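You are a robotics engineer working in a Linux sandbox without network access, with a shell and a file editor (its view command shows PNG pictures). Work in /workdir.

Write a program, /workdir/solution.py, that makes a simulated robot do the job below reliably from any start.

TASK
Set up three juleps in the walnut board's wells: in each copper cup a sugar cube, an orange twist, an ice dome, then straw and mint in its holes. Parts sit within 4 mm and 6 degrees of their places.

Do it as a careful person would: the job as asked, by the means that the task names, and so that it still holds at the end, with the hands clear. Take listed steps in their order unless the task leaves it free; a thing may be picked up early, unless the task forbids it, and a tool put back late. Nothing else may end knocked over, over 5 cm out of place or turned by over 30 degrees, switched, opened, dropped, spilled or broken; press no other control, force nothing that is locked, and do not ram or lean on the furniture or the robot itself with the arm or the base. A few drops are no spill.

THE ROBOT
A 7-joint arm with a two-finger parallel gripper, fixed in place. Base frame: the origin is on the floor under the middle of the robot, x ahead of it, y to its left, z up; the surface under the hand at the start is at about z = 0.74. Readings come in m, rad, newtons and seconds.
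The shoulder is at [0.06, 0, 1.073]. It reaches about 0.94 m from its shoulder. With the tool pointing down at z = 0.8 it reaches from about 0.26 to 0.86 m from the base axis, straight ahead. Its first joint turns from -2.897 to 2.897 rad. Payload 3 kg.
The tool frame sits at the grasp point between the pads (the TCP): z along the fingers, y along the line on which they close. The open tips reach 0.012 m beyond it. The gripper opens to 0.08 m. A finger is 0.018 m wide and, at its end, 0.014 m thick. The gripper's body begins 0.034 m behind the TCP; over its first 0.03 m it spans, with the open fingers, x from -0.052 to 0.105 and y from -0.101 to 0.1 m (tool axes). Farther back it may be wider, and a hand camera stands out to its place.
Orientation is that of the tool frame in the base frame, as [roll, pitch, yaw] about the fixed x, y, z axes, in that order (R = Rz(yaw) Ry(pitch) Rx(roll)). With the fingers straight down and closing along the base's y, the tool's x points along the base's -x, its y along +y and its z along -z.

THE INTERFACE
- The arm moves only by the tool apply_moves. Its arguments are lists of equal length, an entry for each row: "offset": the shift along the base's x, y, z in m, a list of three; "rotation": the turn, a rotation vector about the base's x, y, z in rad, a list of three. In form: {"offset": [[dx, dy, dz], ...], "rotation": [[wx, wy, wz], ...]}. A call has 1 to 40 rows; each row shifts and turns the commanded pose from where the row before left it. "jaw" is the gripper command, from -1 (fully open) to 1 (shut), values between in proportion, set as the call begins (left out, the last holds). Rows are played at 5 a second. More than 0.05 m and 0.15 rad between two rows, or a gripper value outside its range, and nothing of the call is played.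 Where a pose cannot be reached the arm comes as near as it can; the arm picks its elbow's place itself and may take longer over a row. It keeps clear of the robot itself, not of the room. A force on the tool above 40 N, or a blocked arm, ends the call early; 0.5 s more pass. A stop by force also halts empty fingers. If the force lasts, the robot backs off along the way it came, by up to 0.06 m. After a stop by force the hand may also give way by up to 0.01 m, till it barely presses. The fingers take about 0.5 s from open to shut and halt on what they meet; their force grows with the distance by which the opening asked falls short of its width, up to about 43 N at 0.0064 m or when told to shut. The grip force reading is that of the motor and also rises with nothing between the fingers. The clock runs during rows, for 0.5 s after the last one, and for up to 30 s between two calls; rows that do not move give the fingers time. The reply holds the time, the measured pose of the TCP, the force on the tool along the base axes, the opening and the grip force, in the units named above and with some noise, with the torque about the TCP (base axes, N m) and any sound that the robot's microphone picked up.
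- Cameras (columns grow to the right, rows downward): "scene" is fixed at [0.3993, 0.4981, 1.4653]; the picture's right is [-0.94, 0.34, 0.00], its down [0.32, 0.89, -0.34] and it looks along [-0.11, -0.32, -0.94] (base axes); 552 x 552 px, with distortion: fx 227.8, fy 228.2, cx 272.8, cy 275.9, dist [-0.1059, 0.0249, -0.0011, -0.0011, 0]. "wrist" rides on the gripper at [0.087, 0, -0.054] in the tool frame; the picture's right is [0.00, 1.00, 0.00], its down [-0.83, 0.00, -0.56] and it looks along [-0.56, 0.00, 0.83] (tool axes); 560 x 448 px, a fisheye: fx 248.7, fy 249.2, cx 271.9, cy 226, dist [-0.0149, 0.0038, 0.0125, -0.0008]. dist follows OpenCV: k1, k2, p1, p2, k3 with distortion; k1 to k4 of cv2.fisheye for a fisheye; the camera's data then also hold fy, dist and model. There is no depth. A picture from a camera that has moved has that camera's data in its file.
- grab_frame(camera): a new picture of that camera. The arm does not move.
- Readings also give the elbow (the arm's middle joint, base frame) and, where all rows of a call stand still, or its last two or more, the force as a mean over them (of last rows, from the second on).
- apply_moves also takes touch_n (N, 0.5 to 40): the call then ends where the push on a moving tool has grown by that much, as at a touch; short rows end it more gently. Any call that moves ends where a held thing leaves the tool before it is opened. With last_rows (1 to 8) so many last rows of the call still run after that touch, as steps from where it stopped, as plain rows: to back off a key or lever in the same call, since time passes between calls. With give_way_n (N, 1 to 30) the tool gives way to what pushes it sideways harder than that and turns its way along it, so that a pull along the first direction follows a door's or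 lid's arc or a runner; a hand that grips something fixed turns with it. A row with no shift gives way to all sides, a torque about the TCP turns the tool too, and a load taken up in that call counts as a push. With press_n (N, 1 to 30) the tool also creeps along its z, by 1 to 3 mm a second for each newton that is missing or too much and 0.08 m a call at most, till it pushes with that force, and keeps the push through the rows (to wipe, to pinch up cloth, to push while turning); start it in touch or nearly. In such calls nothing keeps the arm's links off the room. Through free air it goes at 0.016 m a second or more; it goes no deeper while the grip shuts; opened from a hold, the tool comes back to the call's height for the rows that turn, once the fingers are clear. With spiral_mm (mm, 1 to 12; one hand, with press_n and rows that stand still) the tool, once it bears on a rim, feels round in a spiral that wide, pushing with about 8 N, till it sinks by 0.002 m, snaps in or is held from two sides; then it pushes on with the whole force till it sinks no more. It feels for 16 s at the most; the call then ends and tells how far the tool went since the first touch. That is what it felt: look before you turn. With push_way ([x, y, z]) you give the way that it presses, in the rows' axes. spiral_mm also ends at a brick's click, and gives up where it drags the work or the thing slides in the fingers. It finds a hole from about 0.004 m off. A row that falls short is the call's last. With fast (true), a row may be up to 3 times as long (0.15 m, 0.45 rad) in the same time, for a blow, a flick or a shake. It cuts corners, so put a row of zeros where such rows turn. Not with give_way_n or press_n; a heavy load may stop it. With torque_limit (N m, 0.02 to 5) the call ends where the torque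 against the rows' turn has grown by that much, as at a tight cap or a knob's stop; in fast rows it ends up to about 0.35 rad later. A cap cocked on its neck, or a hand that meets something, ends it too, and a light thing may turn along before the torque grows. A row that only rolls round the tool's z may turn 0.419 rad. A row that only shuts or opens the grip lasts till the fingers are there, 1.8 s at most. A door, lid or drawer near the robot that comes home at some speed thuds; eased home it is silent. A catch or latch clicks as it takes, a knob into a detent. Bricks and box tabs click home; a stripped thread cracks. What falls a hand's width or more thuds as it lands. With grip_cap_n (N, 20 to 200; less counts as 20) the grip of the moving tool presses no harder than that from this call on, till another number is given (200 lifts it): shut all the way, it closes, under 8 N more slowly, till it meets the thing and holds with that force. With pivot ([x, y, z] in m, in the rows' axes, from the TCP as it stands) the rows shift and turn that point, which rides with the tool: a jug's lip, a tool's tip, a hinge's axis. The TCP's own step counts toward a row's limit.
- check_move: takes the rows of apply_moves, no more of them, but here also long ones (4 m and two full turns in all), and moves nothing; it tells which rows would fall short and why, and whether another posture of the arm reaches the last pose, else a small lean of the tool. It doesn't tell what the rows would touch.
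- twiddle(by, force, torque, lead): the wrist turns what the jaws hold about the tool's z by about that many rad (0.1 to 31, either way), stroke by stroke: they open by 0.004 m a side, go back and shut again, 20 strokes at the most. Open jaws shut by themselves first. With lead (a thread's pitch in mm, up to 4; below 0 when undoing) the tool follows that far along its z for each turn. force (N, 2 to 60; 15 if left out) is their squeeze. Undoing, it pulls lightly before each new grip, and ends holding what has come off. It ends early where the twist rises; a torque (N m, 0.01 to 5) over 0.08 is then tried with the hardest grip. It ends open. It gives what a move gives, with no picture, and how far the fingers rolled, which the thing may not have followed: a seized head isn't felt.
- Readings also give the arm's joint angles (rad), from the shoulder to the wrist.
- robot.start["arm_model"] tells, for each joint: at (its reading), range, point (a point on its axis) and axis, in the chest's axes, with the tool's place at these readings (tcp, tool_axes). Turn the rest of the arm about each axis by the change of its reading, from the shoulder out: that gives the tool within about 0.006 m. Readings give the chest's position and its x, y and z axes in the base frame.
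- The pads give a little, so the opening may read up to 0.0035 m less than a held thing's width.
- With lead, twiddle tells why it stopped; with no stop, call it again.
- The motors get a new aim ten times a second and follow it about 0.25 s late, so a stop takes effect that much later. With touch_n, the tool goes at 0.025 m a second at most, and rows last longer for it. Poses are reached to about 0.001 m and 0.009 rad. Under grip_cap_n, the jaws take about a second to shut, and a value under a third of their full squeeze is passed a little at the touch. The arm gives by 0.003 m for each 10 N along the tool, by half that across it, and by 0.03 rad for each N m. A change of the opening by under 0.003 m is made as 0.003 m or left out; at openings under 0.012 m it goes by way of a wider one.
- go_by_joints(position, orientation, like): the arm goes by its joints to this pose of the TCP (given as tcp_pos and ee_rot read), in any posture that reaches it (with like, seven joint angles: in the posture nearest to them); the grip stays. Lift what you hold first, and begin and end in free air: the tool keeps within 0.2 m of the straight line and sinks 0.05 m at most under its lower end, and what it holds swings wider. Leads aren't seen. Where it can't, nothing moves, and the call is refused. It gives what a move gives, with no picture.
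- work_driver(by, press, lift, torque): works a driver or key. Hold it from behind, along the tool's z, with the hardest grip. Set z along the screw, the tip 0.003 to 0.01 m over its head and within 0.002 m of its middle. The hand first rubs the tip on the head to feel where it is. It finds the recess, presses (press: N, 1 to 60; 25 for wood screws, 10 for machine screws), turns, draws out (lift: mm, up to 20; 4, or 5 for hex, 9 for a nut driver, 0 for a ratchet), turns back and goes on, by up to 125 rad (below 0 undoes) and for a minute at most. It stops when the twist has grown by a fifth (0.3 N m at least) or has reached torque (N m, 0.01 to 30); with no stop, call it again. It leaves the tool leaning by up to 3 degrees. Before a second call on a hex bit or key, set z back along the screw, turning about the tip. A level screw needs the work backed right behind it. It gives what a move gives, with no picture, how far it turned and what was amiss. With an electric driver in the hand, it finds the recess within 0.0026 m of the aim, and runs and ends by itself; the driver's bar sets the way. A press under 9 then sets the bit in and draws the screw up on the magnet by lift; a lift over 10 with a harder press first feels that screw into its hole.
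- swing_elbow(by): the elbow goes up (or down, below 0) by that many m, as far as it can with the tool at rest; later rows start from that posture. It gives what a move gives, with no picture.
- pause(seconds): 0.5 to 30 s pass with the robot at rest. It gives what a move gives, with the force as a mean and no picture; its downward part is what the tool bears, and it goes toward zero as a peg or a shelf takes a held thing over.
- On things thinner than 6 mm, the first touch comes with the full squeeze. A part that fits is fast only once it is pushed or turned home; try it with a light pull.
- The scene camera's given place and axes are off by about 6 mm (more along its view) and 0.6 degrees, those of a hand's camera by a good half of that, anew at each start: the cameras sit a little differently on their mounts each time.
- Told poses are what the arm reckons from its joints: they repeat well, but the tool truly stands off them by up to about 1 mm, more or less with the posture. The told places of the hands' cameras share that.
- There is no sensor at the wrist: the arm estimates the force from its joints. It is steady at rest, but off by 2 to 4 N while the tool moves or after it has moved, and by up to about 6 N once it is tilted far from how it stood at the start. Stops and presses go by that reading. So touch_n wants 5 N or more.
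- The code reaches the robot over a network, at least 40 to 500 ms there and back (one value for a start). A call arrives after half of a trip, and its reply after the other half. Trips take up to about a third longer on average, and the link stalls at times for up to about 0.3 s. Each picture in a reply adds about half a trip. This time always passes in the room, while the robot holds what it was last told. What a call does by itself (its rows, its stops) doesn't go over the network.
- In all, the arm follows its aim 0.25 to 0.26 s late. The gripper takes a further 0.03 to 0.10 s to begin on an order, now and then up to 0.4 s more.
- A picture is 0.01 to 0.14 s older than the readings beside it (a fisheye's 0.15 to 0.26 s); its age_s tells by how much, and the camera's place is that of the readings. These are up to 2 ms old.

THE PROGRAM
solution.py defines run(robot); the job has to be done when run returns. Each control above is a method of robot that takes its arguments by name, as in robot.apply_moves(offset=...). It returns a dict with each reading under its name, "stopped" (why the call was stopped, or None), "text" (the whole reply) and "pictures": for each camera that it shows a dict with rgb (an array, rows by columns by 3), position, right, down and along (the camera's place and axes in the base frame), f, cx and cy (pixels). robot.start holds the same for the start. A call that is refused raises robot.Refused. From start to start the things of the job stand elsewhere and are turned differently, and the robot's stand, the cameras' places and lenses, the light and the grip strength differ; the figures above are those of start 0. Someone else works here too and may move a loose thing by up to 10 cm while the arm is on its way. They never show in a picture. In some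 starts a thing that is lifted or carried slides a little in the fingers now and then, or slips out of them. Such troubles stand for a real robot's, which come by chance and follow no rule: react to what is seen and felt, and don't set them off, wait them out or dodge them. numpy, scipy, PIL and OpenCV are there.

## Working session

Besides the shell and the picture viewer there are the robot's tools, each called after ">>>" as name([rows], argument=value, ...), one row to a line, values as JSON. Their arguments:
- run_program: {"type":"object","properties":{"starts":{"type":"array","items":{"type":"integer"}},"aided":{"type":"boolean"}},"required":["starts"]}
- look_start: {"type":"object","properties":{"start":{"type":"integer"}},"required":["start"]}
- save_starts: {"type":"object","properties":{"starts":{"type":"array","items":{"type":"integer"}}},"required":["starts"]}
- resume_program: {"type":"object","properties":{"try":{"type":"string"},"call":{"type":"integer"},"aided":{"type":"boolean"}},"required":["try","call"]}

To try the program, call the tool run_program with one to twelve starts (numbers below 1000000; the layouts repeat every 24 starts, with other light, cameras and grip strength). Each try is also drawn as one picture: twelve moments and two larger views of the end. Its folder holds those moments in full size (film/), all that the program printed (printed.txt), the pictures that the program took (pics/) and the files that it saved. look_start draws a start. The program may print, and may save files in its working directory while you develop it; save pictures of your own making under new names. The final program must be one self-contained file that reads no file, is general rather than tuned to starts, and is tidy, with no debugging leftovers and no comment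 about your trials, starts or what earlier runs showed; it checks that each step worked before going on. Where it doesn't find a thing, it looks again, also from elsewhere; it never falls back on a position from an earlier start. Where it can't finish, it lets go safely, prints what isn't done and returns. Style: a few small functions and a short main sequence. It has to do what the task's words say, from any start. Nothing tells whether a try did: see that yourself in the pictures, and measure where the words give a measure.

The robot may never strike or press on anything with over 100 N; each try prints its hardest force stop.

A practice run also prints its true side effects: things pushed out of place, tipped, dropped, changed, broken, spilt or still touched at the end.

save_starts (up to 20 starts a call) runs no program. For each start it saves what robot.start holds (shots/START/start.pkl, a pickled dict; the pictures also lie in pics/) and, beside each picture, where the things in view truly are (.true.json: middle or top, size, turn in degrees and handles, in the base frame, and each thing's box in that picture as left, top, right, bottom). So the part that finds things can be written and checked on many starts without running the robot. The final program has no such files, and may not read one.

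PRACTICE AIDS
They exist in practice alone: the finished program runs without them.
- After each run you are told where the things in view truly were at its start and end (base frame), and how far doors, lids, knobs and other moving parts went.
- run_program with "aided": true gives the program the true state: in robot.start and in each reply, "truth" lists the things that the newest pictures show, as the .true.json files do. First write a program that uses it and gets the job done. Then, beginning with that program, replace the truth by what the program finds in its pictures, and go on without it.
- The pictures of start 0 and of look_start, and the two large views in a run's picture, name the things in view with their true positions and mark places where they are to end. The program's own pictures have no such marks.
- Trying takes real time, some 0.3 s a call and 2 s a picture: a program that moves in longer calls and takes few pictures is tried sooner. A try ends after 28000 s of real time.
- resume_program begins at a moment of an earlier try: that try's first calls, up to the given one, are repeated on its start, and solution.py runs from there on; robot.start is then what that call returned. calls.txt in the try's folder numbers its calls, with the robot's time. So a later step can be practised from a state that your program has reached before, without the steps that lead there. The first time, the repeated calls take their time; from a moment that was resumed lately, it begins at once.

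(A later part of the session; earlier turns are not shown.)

```bash
cd /workdir && wc -l src/*.py && cat mk.sh && cat src/a_geom.py src/b_arm.py
```

```text
   180 src/a_geom.py
   150 src/b_arm.py
   148 src/c_pic.py
   101 src/d_cal.py
   218 src/e_find.py
    79 src/f_peek.py
   202 src/f_stick.py
   151 src/g_room.py
   145 src/h_plan.py
   107 src/h_push.py
   188 src/i_hand.py
   125 src/j_count.py
   468 src/k_job.py
  2262 total
#!/bin/bash
# usage: mk.sh extra.py  -> solution.py = src/* + extra
cat src/*.py "$@" > solution.py
"""Sets up three juleps in the walnut board's wells, as the recipe card shows them.

The hand camera surveys the counter and finds the parts. Each part is then looked at closely, gripped in
a way that keeps the hand clear at both ends, put in its place and checked there.
"""
from collections import namedtuple
from contextlib import suppress
from copy import copy
from itertools import chain, islice, product

import cv2
import numpy as np
from scipy import ndimage
from scipy.optimize import least_squares
from scipy.spatial.transform import Rotation

UP = np.array([0.0, 0.0, 1.0])
TOOL_DOWN = np.diag([-1.0, 1.0, -1.0])
LENS = np.array([0.087, 0.0, -0.054])      # the hand camera's nominal place in the tool frame
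PAD = (0.009, 0.0092, 0.0094)              # a finger pad's half width, thickness and reach beyond the TCP
FINGERTIP = 0.012

COUNTER = 0.74
FLOOR = 0.004                              # the thickness of a cup's floor, of the dish and of the ice pan
BOARD_SIZE = (0.135, 0.0475, 0.022)        # half length, half width, height
WELL_PITCH, WELL_RADIUS, WELL_DEPTH = 0.088, 0.0264, 0.010
CUP_HEIGHT, CUP_MOUTH, CUP_FOOT, CUP_INSIDE = 0.095, 0.0282, 0.0242, 0.0224
HOLE_HEIGHT, HOLE_DEPTH, HOLE_OFFSET, HOLE_RADIUS = 0.078, 0.056, 0.0125, 0.0041
CUBE_SIDE, TWIST_TOP = 0.015, 0.0115
STICK, CROWN = 0.1245, 0.110               # the length of a straw or stalk; where a stalk's leaves sit
STRAW_RADIUS, STEM_RADIUS = 0.0035, 0.0022
BLOCK_DEPTH = 0.03                         # of the holes in which straws and stalks are stored
POKE_HEIGHT = 0.0028                       # of a stalk's tip over a cup's floor while it nudges

# outline: (height, radius) pairs. seat: where its foot belongs, in the frame of what carries it.
# grip: the height at which it is held. tilts: of the tool against its axis, the best first.
# sides: the yaws at which it can be gripped. turns: in how many positions round its axis it looks the same.
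# width: between the pads. pinch: the opening asked to hold it. opening: to reach round it.
Kind = namedtuple("Kind", "name outline seat grip tilts sides turns width pinch opening")
ROUND = 24
ALL_ROUND = tuple(np.arange(ROUND) * 2 * np.pi / ROUND)
BOARD = Kind("walnut board", None, None, None, None, None, 2, None, None, None)
CUP = Kind("copper cup", ((0, 0.026), (CUP_HEIGHT, 0.030)), (0, 0, BOARD_SIZE[2] - WELL_DEPTH),
           0.084, (0, 0.2, -0.2, 0.4, -0.4, 0.6, -0.6, 0.8, 1.0), ALL_ROUND, ROUND, 0.0585, 0.054, 0.072)
CUBE = Kind("sugar cube", ((0, 0.0105), (CUBE_SIDE, 0.0105)), (0, -0.009, FLOOR),
            0.0178, (0, 0.2, -0.2, 0.3, -0.3), ALL_ROUND[::6], 4, 0.0144, 0.011, 0.024)
TWIST = Kind("orange twist", ((0, 0.012), (0.014, 0.012)), (-0.0012, 0.0095, FLOOR),
             0.0145, (0, 0.2, -0.2, 0.3, -0.3), ALL_ROUND[::12], 1, 0.0144, 0.011, 0.023)
DOME = Kind("ice dome", ((0, 0.023), (0.05, 0.026), (0.052, 0.029), (0.066, 0.026), (0.076, 0.016), (0.08, 0.003)),
            (0, 0, 0.045), 0.056, (0, 0.15, -0.15, 0.3, -0.3, 0.55, 0.8, 1.0), ALL_ROUND[1::2], 2, 0.056, 0.051, 0.068)
STRAW = Kind("straw", ((0, STRAW_RADIUS), (STICK, STRAW_RADIUS)), (HOLE_OFFSET, 0, HOLE_HEIGHT - HOLE_DEPTH),
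             0.113, (0, 0.2, -0.15, 0.4, 0.6), ALL_ROUND, ROUND, 0.007, 0.0069, 0.018)
MINT = Kind("mint stalk", ((0, STEM_RADIUS), (0.098, STEM_RADIUS), (0.103, 0.012), (CROWN, 0.0155), (0.118, 0.012),
                           (STICK, 0.003)), (-HOLE_OFFSET, 0, HOLE_HEIGHT - HOLE_DEPTH),
            CROWN, (0, 0.3, 0.75, 0.9, 0.62, 1.1, 1.3, 1.45), ALL_ROUND, ROUND, 0.030, 0.026, 0.039)
KINDS = (BOARD, CUP, CUBE, TWIST, DOME, STRAW, MINT)


# ------------------------------------------------------------------ geometry

def unit(v):
    v = np.asarray(v, float)
    return v / (np.linalg.norm(v, axis=-1, keepdims=True) + 1e-12)


def turn(vector):
    return cv2.Rodrigues(np.asarray(vector, float))[0]


def turn_vector(matrix):
    return Rotation.from_matrix(matrix).as_rotvec()


def wrap(angle, period=2 * np.pi):
    return (angle + period / 2) % period - period / 2


def heading(angle):
    return np.array([np.cos(angle), np.sin(angle), 0.0])


def bearing(v):
    return np.arctan2(v[1], v[0])


def at_height(p, z):
    return np.array([p[0], p[1], z])


def apart(a, b):
    """Distance between two places, seen from above."""
    return np.hypot(a[0] - b[0], a[1] - b[1])


def facing(yaw, tilt=0.0):
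    """Tool axes with the fingers down, the camera looking along yaw, and the fingers tilted that way."""
    return turn(yaw * UP) @ turn([0.0, -tilt, 0.0]) @ TOOL_DOWN


def swing(a, b):
    """The shortest rotation vector that turns direction a into direction b."""
    axis = np.cross(a, b)
    return unit(axis) * np.arctan2(np.linalg.norm(axis), np.dot(a, b))


def ramp(x, low, high):
    """Goes from 0 at low to 1 at high."""
    return np.clip((x - low) / (high - low), 0.0, 1.0)


def circle(count):
    """Level directions all round."""
    angles = np.arange(count) * 2 * np.pi / count
    return np.c_[np.cos(angles), np.sin(angles), np.zeros(count)]


def ring_round(way, radius):
    """Eight offsets round a direction."""
    return radius * circle(8) @ turn(swing(UP, way)).T


def box_skin(low, high, step):
    """Points on the faces of a box."""
    axes = [np.linspace(a, b, int(abs(b - a) / step) + 2) for a, b in zip(low, high)]
    points = np.stack(np.meshgrid(*axes), -1).reshape(-1, 3)
    return points[((points == low) | (points == high)).any(1)]


def thinned(points, cell):
    """One point from each small cube of space."""
    return points[np.unique(np.round(points / cell) @ [1e8, 1e4, 1.0], return_index=True)[1]]


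class Pose(namedtuple("Pose", "p R")):
    """A place and three axes. pose @ other chains poses, pose(points) carries points out of its frame."""

    def __matmul__(self, other):
        return Pose(self.p + self.R @ other.p, self.R @ other.R)

    def __call__(self, points):
        return self.p + np.asarray(points) @ self.R.T

    def inverse(self):
        return Pose(-self.p @ self.R, self.R.T)

    def shifted(self, by):
        return Pose(self.p + by, self.R)

    def backed(self, by):
        return self.shifted(-by * self.R[:, 2])

    def spun(self, angle):
        return Pose(self.p, self.R @ turn(angle * UP))


class Part:
    """A thing of the job. Its frame sits under its middle, z along its axis, x to the right once it is in place."""

    def __init__(self, kind, foot, yaw=0.0, way=UP, quality=1.0):
        self.kind, self.quality = kind, quality
        self.pose = Pose(np.array(foot, float), turn(swing(UP, way)) @ turn(yaw * UP))

    foot = property(lambda self: self.pose.p)
    way = property(lambda self: self.pose.R[:, 2])
    yaw = property(lambda self: bearing(self.pose.R[:, 0]))
    middle = property(lambda self: self.pose(UP * (self.kind.outline[-1][0] / 2 if self.kind.outline else 0.0)))

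    def face(self, yaw):
        """Of the positions that the pictures can't tell apart, takes the one nearest to yaw."""
        self.pose = self.pose.spun(yaw + wrap(self.yaw - yaw, 2 * np.pi / max(self.kind.turns, 2)) - self.yaw)
        return self


def skin(kind, step=0.0015):
    """Points on the surface of a thing, in its own frame."""
    if kind is BOARD:
        return box_skin([-BOARD_SIZE[0], -BOARD_SIZE[1], BOARD_SIZE[2]], BOARD_SIZE, step)
    corners = np.array([(0.0, 0.0), *kind.outline, (kind.outline[-1][0], 0.0)])
    rings = np.vstack([np.linspace(a, b, int(np.linalg.norm(b - a) / step) + 2) for a, b in zip(corners, corners[1:])])
    return np.vstack([height * UP + radius * circle(int(2 * np.pi * radius / step) + 3) for height, radius in rings])


# ------------------------------------------------------------------ the arm

class Kinematics:
    """The arm's joints, to tell beforehand which poses it can reach."""

    def __init__(self, start):
        model = start["arm_model"]
        chest = np.array(start["chest position"])
        self.zero = np.array(model["at"])
        self.limits = np.array(model["range"])
        self.points = np.array(model["point"]) + chest
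        self.axes = unit(model["axis"])
        self.tcp = np.array(model["tcp"]) + chest
        self.tool = Rotation.from_euler("xyz", start["ee_rot"]).as_matrix()
        self.shoulder = self.points[0]

    def forward(self, q):
        R, t, points, axes = np.eye(3), np.zeros(3), [], []
        for point, axis, angle in zip(self.points, self.axes, q - self.zero):
            points.append(R @ point + t)
            axes.append(R @ axis)
            R = R @ turn(axis * angle)
            t = points[-1] - R @ point
        return R @ self.tcp + t, R @ self.tool, np.array(points), np.array(axes)

    def azimuth(self, p):
        return bearing(p - self.shoulder)

    def split(self, pose):
        """A tool orientation as its lean from straight down and a yaw within the last joint's range."""
        lean = swing(-UP, pose.R[:, 2])
        yaw = bearing(-(turn(-lean) @ pose.R)[:, 0])
        middle = self.azimuth(pose.p) - self.limits[6].mean()
        return lean, middle + wrap(yaw - middle)

    def swivel(self, q):
        """How far the elbow is swung aside from its highest place."""
        shoulder, elbow, wrist = self.forward(q)[2][[0, 3, 4]]
        normal = unit(np.cross(wrist - shoulder, elbow - shoulder))
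        return np.arcsin(abs(normal[2]) / np.hypot(*unit(wrist - shoulder)[:2]) / 1.001)

    def forearm(self, q):
        """Points round the forearm, whose wrist end bulges to one side."""
        _, _, points, axes = self.forward(q)
        rim = 0.056 * circle(16) @ turn(swing(UP, axes[5])).T
        return np.vstack([points[4] - back * axes[4] + side * axes[5] + rim
                          for back in (0.0, 0.07, 0.14, 0.21) for side in (-0.05, 0.0, 0.065, 0.13)])

    def solve(self, pose):
        """Elbow-up joint angles for a pose, or None where it lies out of easy reach."""
        low, high = self.limits[:, 0] + 0.06, self.limits[:, 1] - 0.06
        low[2:4], high[2] = (-0.1, 0.56), 0.1
        azimuth = self.azimuth(pose.p)
        q = np.array([azimuth, 0.4, 0.0, 1.9, 0.0, 0.8, azimuth - self.split(pose)[1]])
        for _ in range(60):
            q = np.clip(q, low, high)
            here, axes_now, points, axes = self.forward(q)
            error = np.r_[pose.p - here, 0.3 * turn_vector(pose.R @ axes_now.T)]
            if np.linalg.norm(error) < 5e-4:
                return q
            J = np.vstack([np.cross(axes, here - points).T, 0.3 * axes.T])
            step = J.T @ np.linalg.solve(J @ J.T + 2e-4 * np.eye(6), error)
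            J[:, ((q <= low) & (step < 0)) | ((q >= high) & (step > 0))] = 0.0
            step = J.T @ np.linalg.solve(J @ J.T + 2e-4 * np.eye(6), error)
            q = q + step * min(1.0, 0.4 / (np.abs(step).max() + 1e-9))
        return None


class Arm:
    """Moves the tool to absolute poses and keeps the newest readings."""

    def __init__(self, robot):
        self.robot = robot
        self.joints = Kinematics(robot.start)
        self.read(robot.start)
        self.aim, self.resting = self.pose, False

    def read(self, reply):
        self.pose = Pose(np.array(reply["tcp_pos"]), Rotation.from_euler("xyz", reply["ee_rot"]).as_matrix())
        self.q, self.stopped = np.array(reply["joint angles"]), reply.get("stopped")
        self.width, self.squeeze = reply["grip_width"], reply["finger_force"]

    def steps(self, start, end, stride):
        """Poses from start to end, near enough to each other to be rows."""
        (lean0, yaw0), (lean1, yaw1) = self.joints.split(start), self.joints.split(end)
        angle = np.linalg.norm(lean1 - lean0) + abs(yaw1 - yaw0)
        count = int(np.ceil(max(np.linalg.norm(end.p - start.p) / stride, angle / 0.14, 1)))
        return [Pose(start.p + (end.p - start.p) * s,
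                     turn(lean0 + (lean1 - lean0) * s) @ facing(yaw0 + (yaw1 - yaw0) * s))
                for s in np.arange(1, count + 1) / count]

    def miss(self):
        """How far the tool stands from its aim, a turn of a tenth of a radian counting as a centimetre."""
        return max(np.linalg.norm(self.pose.p - self.aim.p), 0.1 * np.linalg.norm(turn_vector(self.pose.R @ self.aim.R.T)))

    def play(self, *poses, stride=0.04, **options):
        """Sends the rows that lead through the poses; tells whether they all ran."""
        path = [self.aim]
        for pose in poses:
            path += self.steps(path[-1], pose, stride)
        self.resting = len(poses) > 2 and poses[-1] is poses[-3]
        for first in range(0, len(path) - 1, 40):
            part = path[first:first + 41]
            self.read(self.robot.apply_moves(
                offset=[(b.p - a.p).tolist() for a, b in zip(part, part[1:])],
                rotation=[turn_vector(b.R @ a.R.T).tolist() for a, b in zip(part, part[1:])], **options))
            self.aim = part[-1]
            if self.stopped or self.miss() > 0.012:
                self.aim, self.resting = self.pose, False
                return False
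        return True

    def move(self, *poses, **options):
        """Goes through the poses, making up for a small shortfall; tells whether the last one was reached."""
        for _ in range(3):
            if not self.play(*poses, **options):
                return False
            if self.miss() < 0.002:
                return True
            self.aim, poses = self.pose, poses[-1:]
        return False

    def feel(self, *poses):
        """Goes slowly through the poses; tells whether it got there without touching anything."""
        return self.play(*poses, touch_n=6)

    def rest(self):
        if not self.resting:
            self.play(self.aim, self.aim, self.aim)

    def open(self, width, rows=2):
        self.play(*[self.aim] * rows, jaw=float(np.clip(1 - width / 0.04, -1, 1)), grip_cap_n=20)
        self.resting = False

    def by_joints(self, pose):
        """Goes to a pose in free air and takes the elbow-up posture there."""
        like = self.joints.solve(pose)
        if like is not None:
            with suppress(self.robot.Refused):
                self.read(self.robot.go_by_joints(position=pose.p.tolist(), like=like.tolist(),
                                                  orientation=Rotation.from_matrix(pose.R).as_euler("xyz").tolist()))
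                self.aim, self.resting = self.pose, False

    def raise_elbow(self):
        if self.joints.swivel(self.q) > 0.15:
            with suppress(self.robot.Refused):
                self.read(self.robot.swing_elbow(by=0.2))
                self.move(self.aim)
```

```bash
cd /workdir && cat src/k_job.py
```

```text
# ------------------------------------------------------------------ taking a part

def look_closely(counter, part, yaw):
    """Measures a loose part from near by; raises Trouble if it isn't where it was."""
    hand, kind = counter.hand, part.kind
    hand.open(max(kind.opening, 0.05))
    pictures = hand.look_round(part.middle + 0.04 * UP * (kind in (CUP, DOME, STRAW)), yaw, 0.2 if kind is MINT else 0.16)
    if kind in (STRAW, MINT) and part.way[2] > 0.9:
        seen = sure([fit_planted(kind, pictures, part.pose(HOLE_DEPTH * UP) - HOLE_DEPTH * UP)], 0.6)
    else:
        seen = find(kind, pictures, part.middle, 0.02)
    seen = [other for other in seen if np.linalg.norm(other.middle - part.middle) < 0.006 and other.way @ part.way > 0.99]
    if not seen:
        counter.look_about([kind], part.middle)
        raise Trouble(f"a {kind.name} isn't where it was")
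    spin = turn_vector(seen[0].pose.R.T @ part.pose.R)[2]
    part.pose = seen[0].pose.spun(spin - wrap(spin, 2 * np.pi / max(kind.turns, 2)) * (kind.turns != ROUND))


def approach(hand, part, grasp):
    hand.open(part.kind.opening)
    hand.travel((part.pose @ grasp).backed(0.04))
    hand.raise_elbow()


def take(counter, part, grasp):
    """Goes the last way to a part, grips it and lifts it."""
    hand, goal = counter.hand, part.pose @ grasp
    try:
        if not hand.feel(goal):
            if np.linalg.norm(hand.pose.p - goal.p) > (0.007 if part.kind is MINT else 0.003):
                raise Trouble(f"the fingers met something beside a {part.kind.name}")
            hand.go(hand.aim.backed(0.001))
        hand.grip(part, grasp)
    except Trouble:
        counter.planner.shunned.append(goal)
        hand.open(part.kind.opening)
        hand.move(goal.backed(0.04), stride=0.015)
        raise
    counter.refresh()
    hand.go(hand.aim.shifted(0.008 * UP), hand.aim.shifted((0.03 if part.kind in (CUP, DOME) else 0.05) * UP), stride=0.015)


def fetch(counter, part, grasp):
    """Looks at a loose part and takes it, if it still lies there when the hand arrives."""
    hand = counter.hand
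    for _ in range(2):
        look_closely(counter, part, hand.joints.split(part.pose @ grasp)[1])
        approach(hand, part, grasp)
        if still_shows(hand.snap(), part):
            break
    take(counter, part, grasp)
    hand.snap()


def showings(hand, pose):
    """Tool poses, turned like this one, that show the foot of the load against bare marble; the nearest first."""
    low, shape = pose.R @ hand.held(0.015 * UP), hand.shape()
    sight = low - pose.R @ LENS
    for spot in sorted(hand.relief.open_spots()[:14], key=lambda spot: apart(spot, pose.p)):
        nears = (Pose(spot + sight * height / sight[2] - low, pose.R) for height in (0.05, 0.08, 0.12))
        yield from islice((near for near in nears
                           if hand.headroom(near, shape) <= 0 and hand.joints.solve(near) is not None), 1)


def measure_load(hand, pose):
    """Finds out how a cup, straw or stalk hangs from the fingers while the tool is turned like this pose."""
    kind = hand.load.kind
    for near in islice(chain([pose] * (kind is MINT), showings(hand, pose)), 4):
        hand.travel(near)
        picture = hand.snap()
        guess = picture.tool @ hand.held
        seen = fit_held_cup(picture, guess) if kind is CUP else fit_held(picture, kind, guess)
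        if seen.quality > 0.65:
            hand.held = picture.tool.inverse() @ seen.pose
            return
    raise Trouble(f"a {kind.name} doesn't hang as it should")


def set_down(counter, pose):
    """Lowers the load to a pose on the counter and leaves it there."""
    hand = counter.hand
    goal = clear_of_counter(pose @ hand.held.inverse(), hand.load.kind)
    hand.travel(goal.shifted(0.04 * UP))
    hand.feel(goal)
    hand.release()
    counter.refresh()


def put_back(counter):
    """Takes the load back to where it came from."""
    hand, part = counter.hand, counter.hand.load
    if part.kind in (STRAW, MINT) and part.way[2] > 0.9:
        depth = HOLE_DEPTH if part.foot[2] > COUNTER + 0.03 else BLOCK_DEPTH
        upright = turn(swing(part.way, UP)) @ part.pose.R
        thread_in(hand, Pose(part.pose(depth / 2 * UP) - depth / 2 * UP, upright), depth)
        hand.release()
    else:
        set_down(counter, part.pose)


def laying_place(counter, stalk, grasp):
    """A pose on the bare counter in which a stalk that is held so can be left, and then be taken from beyond its leaves."""
    planner, best = counter.planner.among(counter.things(stalk)), (np.inf, None)
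    for spot, yaw in product(planner.relief.open_spots()[:16], ALL_ROUND[::2]):
        if best[0] > 0.5:
            laid = Part(MINT, spot + 0.003 * UP - 0.07 * heading(yaw), yaw, unit(heading(yaw) + 0.12 * UP)).pose
            rolled = min((laid.spun(angle) for angle in ALL_ROUND), key=lambda pose: (pose @ grasp).R[2, 2])
            cost = 3 * planner.relief.fine(laid(skin(MINT, 0.004)) + 0.005 * UP)
            for pose in (laid @ grasp_on(MINT, 0.75, 0.0), clear_of_counter(rolled @ grasp, MINT)):
                cost += planner.best([(pose, 0.0)], MINT.opening)[0] if cost < best[0] else 0.0
            best = min(best, (cost, rolled), key=lambda option: option[0])
    if best[0] == np.inf:
        raise Missing("there is no room to lay a mint stalk out")
    return best[1]


def lay_out(counter, stalk, grasp):
    """Lays a stalk that is in the way, or hard to get at, on the bare counter."""
    hand, place = counter.hand, laying_place(counter, stalk, grasp)
    fetch(counter, stalk, grasp)
    set_down(counter, place)
    counter.note(MINT, hand.look_round(stalk.middle, hand.joints.split(hand.aim)[1], 0.22), stalk.middle, 0.06)
    counter.refresh()


def make_room(counter, kind, seat, host, cost):
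    """Lays out a stalk if that makes it easier to bring a part of this kind; tells whether it did."""
    parts = [part for part in counter.loose if part.kind is kind]
    stalks = [stalk for stalk in counter.loose if stalk.kind is MINT
              and (kind is MINT or any(counter.plan(part, seat, host, stalk)[0] < cost - 1.5 for part in parts
                                       if apart(part.middle, stalk.middle) < 0.2))]
    options = [(*counter.choose(crown_grasps(stalk), stalk), stalk) for stalk in stalks]
    risk, grasp, stalk = min(options, key=lambda option: option[0], default=(np.inf, None, None))
    if risk < cost - 1:
        lay_out(counter, stalk, grasp)
    return risk < cost - 1


def uncover(counter):
    """Takes away the stalks that lie across the dish, and looks for what they have hidden."""
    for stalk in [part for part in counter.loose if part.kind is MINT and part.way[2] < 0.9]:
        stem = stalk.pose(np.outer(np.linspace(0, STICK, 60), UP))
        under = stem[counter.hand.relief.dish_rim[counter.hand.relief.cells(stem)] > 0]
        grasp = counter.choose(crown_grasps(stalk), stalk)[1] if len(under) else None
        if grasp:
            lay_out(counter, stalk, grasp)
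            counter.look_about((CUBE, TWIST), under.mean(0))


# ------------------------------------------------------------------ putting a part in its place

def over(hand, seat, height):
    """The tool's pose that holds its load this high over where it is let go."""
    return release_pose(hand.load.kind, seat, hand.held.inverse()).shifted(height * UP)


def feel_in(hand, seat, depth):
    """Lowers the load into an opening this deep; tells whether it went in, and else lifts it off the rim again."""
    hand.settle(seat)
    hand.feel(hand.aim.shifted(UP * (over(hand, seat, 0.0).p[2] - hand.aim.p[2])))
    hand.snap()
    if hand.pose.p[2] - over(hand, seat, 0.0).p[2] < 0.005:
        return True
    sunk = seat.p[2] + depth - (hand.pose @ hand.held).p[2]
    slid = np.clip(sunk - 0.001, -0.003, 0.03 if hand.load.kind is STRAW else 0.003)
    hand.held = hand.held.shifted(slid * hand.held.R[:, 2])
    hand.go(hand.aim.shifted(UP * (0.01 + max(sunk - slid, 0.0))))
    return False


def set_cup(hand, seat):
    """Centres a cup over its well by sight and lowers it, trying a little to all sides if it catches."""
    seen = None
    for aside in 0.001 * np.vstack([np.zeros((3, 3)), 0.8 * circle(5), -1.5 * circle(7)]):
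        if not seen or seen.quality < 0.6:
            measure_load(hand, over(hand, seat, 0.0))
            hand.travel(over(hand, seat, WELL_DEPTH + 0.018))
        hand.go(over(hand, seat, WELL_DEPTH + 0.008))
        picture = hand.snap()
        seen, well = fit_cup_and_well(picture, picture.tool @ hand.held, seat)
        if seen.quality > 0.6:
            hand.held, seat = picture.tool.inverse() @ seen.pose, well
        hand.go(over(hand, seat.shifted(aside), WELL_DEPTH + 0.003))
        if feel_in(hand, seat.shifted(aside), WELL_DEPTH):
            return
    raise Trouble("a cup catches on the edge of its well")


def set_dome(hand, seat):
    depth = CUP_HEIGHT - DOME.seat[2]
    hand.travel(over(hand, seat, depth + 0.01))
    for aside in 0.002 * np.vstack([np.zeros(3), circle(4)]):
        hand.snap()
        hand.go(over(hand, seat.shifted(aside), depth - 0.002))
        if feel_in(hand, seat.shifted(aside), depth):
            return
    raise Trouble("an ice dome catches on its cup's rim")


def drop_in(hand, seat):
    """Holds a cube or twist just over its cup; a cube so level that it won't tumble as it lands."""
    hand.travel(over(hand, seat, 0.02))
    hand.snap()
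    hand.go(over(hand, seat, 0.009))
    if hand.load.kind is CUBE:
        hand.level(over(hand, seat, 0.0).R)
    hand.feel(hand.aim.shifted(over(hand, seat, 0.0).p - hand.pose.p))
    hand.snap()


def thread_in(hand, seat, depth=HOLE_DEPTH):
    """Feeds a straw or stalk into its hole, having measured how it hangs from the fingers."""
    for aside in 0.0012 * np.vstack([np.zeros((2, 3)), circle(6)]):
        measure_load(hand, over(hand, seat, 0.09))
        height = seat.p[2] + depth + 0.006 - (over(hand, seat, 0.0) @ hand.held).p[2]
        hand.travel(over(hand, seat, height + 0.012))
        hand.go(over(hand, seat.shifted(aside), height))
        hand.snap()
        if feel_in(hand, seat.shifted(aside), depth):
            return
    raise Trouble(f"a {hand.load.kind.name} doesn't find its hole")


def stand_up(counter, stalk, seat):
    """Takes a stalk from above and leans it, from the middle of its hole's floor, on the hole's outer wall."""
    hand, crown = counter.hand, stalk.pose(CROWN * UP)
    options = [(Pose(crown - aside * seat.R[:, 0], seat.R @ turn(lean) @ facing(side + yaw)).backed(0.004),
                abs(yaw) + 100 * aside + 4 * np.linalg.norm(lean))
               for side, yaw, aside, lean in product((0.0, np.pi), (0.0, 0.25, -0.25, 0.5, -0.5), (0.0, 0.003, 0.006),
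                                                     np.vstack([np.zeros(3), 0.15 * circle(4), 0.3 * circle(4)]))]
    grasp = counter.choose(options, stalk)[1]
    if not grasp:
        raise Missing("there is no room to stand a mint stalk up")
    approach(hand, stalk, grasp)
    take(counter, stalk, grasp)
    stalk.pose = seat.spun(stalk.yaw - bearing(seat.R[:, 0]))
    thread_in(hand, stalk.pose)
    wall = -seat.R[:, 0]
    leaning = Pose(seat.p - 0.0004 * wall, turn(swing(UP, 0.003 * wall + HOLE_DEPTH * UP)) @ stalk.pose.R)
    hand.feel((stalk.pose @ hand.held.inverse()).shifted(0.003 * UP))
    hand.go((leaning @ hand.held.inverse()).shifted(0.003 * UP), stride=0.004)
    hand.settle(leaning)
    hand.go(hand.aim.shifted(UP * (seat.p[2] - 0.0003 - (hand.pose @ hand.held).p[2])))
    hand.snap()
    hand.release()


def deliver(counter, part, seat):
    hand, kind = counter.hand, part.kind
    {CUP: set_cup, CUBE: drop_in, TWIST: drop_in, DOME: set_dome}.get(kind, thread_in)(hand, seat)
    hand.release()
    part.pose = seat


def bring(counter, kind, well):
    """Takes the handiest loose part of a kind to its seat at a well."""
    seat, host = counter.seat(kind, well), counter.host(kind, well)
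    if kind in (CUBE, TWIST):
        uncover(counter)
    if not any(part.kind is kind for part in counter.loose):
        counter.search([kind], counter.sweep(-0.03))
    plans = [(*counter.plan(part, seat, host), part) for part in counter.loose if part.kind is kind]
    if not plans:
        raise Missing(f"no {kind.name} can be found")
    cost, grasp, spin, part = min(plans, key=lambda option: option[0])
    if cost > 3.5 and make_room(counter, kind, seat, host, cost):
        return
    if cost == np.inf:
        raise Missing(f"a {kind.name} is out of reach")
    fetch(counter, part, grasp)
    deliver(counter, part, seat.spun(spin))
    counter.loose.remove(part)
    counter.placed[well][kind] = part
    counter.refresh()


def reseat(counter, part, seat):
    """Lifts a cup, dome or straw that sits badly, and puts it in again."""
    cost, grasp, spin = counter.plan(part, seat)
    if cost == np.inf:
        raise Missing(f"a {part.kind.name} sits badly and is out of reach")
    approach(counter.hand, part, grasp)
    take(counter, part, grasp)
    deliver(counter, part, seat.spun(spin))


# ------------------------------------------------------------------ nudging what lies in a cup

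def peering_pose(hand, floor, yaw):
    """A pose that has the camera look down into a cup, past the stalk in hand."""
    shape, stem, options = hand.shape(), hand.held(np.outer(np.linspace(0, STICK, 20), UP)) - LENS, []
    for aside, tilt, roll in product((0, 0.8, -0.8, 1.6, -1.6), (0.1, -0.1), (0, 0.3, -0.3, 0.55, -0.55)):
        R = turn(roll * heading(yaw + aside)) @ facing(yaw + aside, tilt)
        pose = Pose(floor(0.15 * UP) - R @ LENS, R)
        pose = pose.shifted(UP * max(hand.headroom(pose, shape), 0.0))
        if unit(stem @ R.T)[:, 2].min() > -np.cos(0.22):
            options.append((pose(LENS)[2] + 0.01 * (abs(aside) + abs(roll)), pose))
    for _, pose in sorted(options, key=lambda option: option[0]):
        if hand.joints.solve(pose) is not None:
            return pose
    raise Missing("a cup can't be looked into with a stalk in hand")


def take_poker(counter, floor):
    """Takes a mint stalk; gives the tool's pose at which to work with it in a cup, or None if room had to be made."""
    plans = [(*counter.planner.among(counter.things(stalk)).poker(stalk, floor.shifted(POKE_HEIGHT * UP)), stalk)
             for stalk in counter.loose if stalk.kind is MINT and stalk.way[2] < 0.9]
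    cost, grasp, axes, stalk = min(plans, key=lambda option: option[0], default=(np.inf, None, None, None))
    if cost > 4.2 and make_room(counter, MINT, None, None, cost):
        return None
    if cost == np.inf:
        raise Missing("there is no stalk at hand to nudge with")
    fetch(counter, stalk, grasp)
    return Pose(floor(0.2 * UP), axes)


def next_stroke(counter, well, parts):
    """The push that the contents of a cup need most, as two places on its floor; None if they need none."""
    floor, plans = counter.floor(well), []

    def flat(pose):
        pose = floor.inverse() @ pose
        return complex(*pose.p[:2]), bearing(pose.R[:, 0])

    for part in parts:
        others = [flat(other.pose)[0] + np.exp(1j * flat(other.pose)[1]) * FOOTPRINTS[other.kind.name][0]
                  for other in parts if other is not part]
        if error(part, counter.place(part.kind, well)) > 0.55:
            plans.append(best_stroke(part.kind, *flat(part.pose), *flat(counter.place(part.kind, well)), others))
    gain, *spots = max(plans, key=lambda plan: plan[0], default=(0.0,))
    return [floor([spot.real, spot.imag, POKE_HEIGHT]) for spot in spots] if gain else None


def poke(hand, axes, middle, start, end):
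    """Lowers the stalk's tip into a cup, pushes from start to end and takes it out; tells whether the way was free."""
    def tip_at(spot, height):
        return Pose(spot + height * UP - axes @ hand.held.p, axes)

    hand.travel(tip_at((start + middle) / 2, CUP_HEIGHT + 0.012))
    hand.go(tip_at(start, 0.04), tip_at(start, 0.018))
    hand.settle(Pose(start, axes))
    free = hand.feel(hand.aim.shifted(UP * (start - (hand.pose @ hand.held).p)[2]))
    if free:
        hand.go(hand.aim.shifted(at_height(end - (hand.pose @ hand.held).p, 0.0)), stride=0.0015)
    back = hand.aim.shifted(0.002 * unit(start - end))
    hand.go(back, back.shifted(0.02 * UP), tip_at((end + middle) / 2, CUP_HEIGHT + 0.012))
    return free


def nudge(counter, well):
    """Pushes the cube and twist in a cup to their places with the tip of a mint stalk."""
    hand, floor = counter.hand, counter.floor(well)
    pose, measured = take_poker(counter, floor), False
    if pose:
        for _ in range(24):
            if not measured:
                measure_load(hand, pose)
            hand.travel(peering_pose(hand, floor, hand.joints.split(pose)[1]))
            stroke = next_stroke(counter, well, counter.contents(well, [hand.snap()]))
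            if not stroke:
                break
            axes = turn(swing(pose.R @ hand.held.R[:, 2], UP)) @ pose.R
            measured = poke(hand, axes, floor.p, *stroke)
        put_back(counter)


# ------------------------------------------------------------------ checking and setting right

def inspect(counter, kind, well):
    """The part as it stands at its seat, or None."""
    hand, seat = counter.hand, counter.seat(kind, well)
    hand.open(max(hand.width, 0.06))
    if kind in (STRAW, MINT):
        yaws = counter.board.yaw + np.array([0.25, 0.75, 1.25, 1.75]) * np.pi
        yaws = sorted(yaws, key=lambda yaw: wrap(yaw - hand.joints.azimuth(seat.p) - 0.8))
        stick = fit_planted(kind, [hand.look(seat.p + 0.195 * UP - 0.1 * heading(yaw), yaw, 0.3) for yaw in yaws], seat.p)
        return stick if stick.quality > 0.6 else None
    pictures = hand.look_round(seat(kind.outline[-1][0] * UP), hand.joints.split(hand.aim)[1], 0.14)
    return next(iter(find(kind, pictures, seat.p, 0.025, floor=seat.p[2])), None)


def error(part, seat):
    """How far a part is from its seat, as a share of the 4 mm and 6 degrees that are allowed."""
    turned = 0.0 if part.kind.turns == ROUND else wrap(part.yaw - bearing(seat.R[:, 0]), 2 * np.pi / part.kind.turns)
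    return max(np.linalg.norm(part.foot - seat.p) / 0.004, apart(part.middle, seat.p) / 0.004,
               np.hypot(turned, np.arccos(min(part.way[2], 1.0))) / np.radians(6))


def check_contents(counter, kind, well):
    """Looks into a cup; tells whether what lies there is in its place, and else nudges it."""
    counter.hand.open(0.06)
    parts = counter.contents(well, counter.hand.look_round(counter.floor(well)(0.01 * UP), counter.board.yaw + np.pi / 2, 0.14, 0.06))
    if not any(part.kind is kind for part in parts):
        raise Missing(f"a {kind.name} doesn't show in its cup")
    if max(error(part, counter.place(part.kind, well)) for part in parts) < 0.75:
        return True
    nudge(counter, well)
    return False


def check(counter, kind, well):
    """Looks at a part that has been put in; tells whether it is in its place, and else tries to set it right."""
    part, seat, place = counter.placed[well][kind], counter.seat(kind, well), counter.place(kind, well)
    seen = inspect(counter, kind, well)
    if not seen:
        del counter.placed[well][kind]
        counter.look_about([kind], seat.p)
        raise Trouble(f"a {kind.name} didn't arrive in its place")
    part.pose = seen.face(counter.board.yaw).pose if kind.turns != ROUND else seen.pose
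    counter.refresh()
    if max(error(part, seat), error(part, place)) < {MINT: 0.93, STRAW: 0.9}.get(kind, 0.7):
        return True
    if kind is MINT:
        stand_up(counter, part, seat)
    else:
        reseat(counter, part, seat)
    return False


def recover(counter, kind, well):
    """Frees the hand after a trouble, and finds out where its load has got to."""
    hand, part = counter.hand, counter.hand.load
    if part and hand.holds(part.kind):
        with suppress(Trouble):
            return put_back(counter)
    if hand.load:
        spot, hand.load = hand.pose.p, None
        hand.open(parting(part.kind))
        hand.move(hand.aim.backed(0.04))
        if part in counter.loose and apart(spot, counter.seat(kind, well).p) < 0.03:
            counter.loose.remove(part)
            counter.placed[well][kind] = part
        elif part in counter.loose:
            counter.loose.remove(part)
            counter.look_about([kind], spot)


def fit(counter, kind, well):
    """Brings a part of a kind to its place at a well; tells whether it is there."""
    troubled = False
    for _ in range(14):
        try:
            if troubled:
                troubled = False
                recover(counter, kind, well)
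            if kind not in counter.placed[well]:
                bring(counter, kind, well)
            elif (check_contents if kind in (CUBE, TWIST) else check)(counter, kind, well):
                return True
        except Trouble as trouble:
            print(trouble)
            troubled = True
            if isinstance(trouble, Missing):
                break
    return False


def run(robot):
    hand = Hand(robot)
    counter = survey(hand)
    for kind, well in product(KINDS[1:], (2, 1, 0)):
        if not (counter.host(kind, well) and fit(counter, kind, well)):
            print(f"not done: the {kind.name} of julep {well + 1}")
    hand.travel(Pose(at_height(counter.board.foot, 1.1), facing(counter.far)))
    hand.snap()
```

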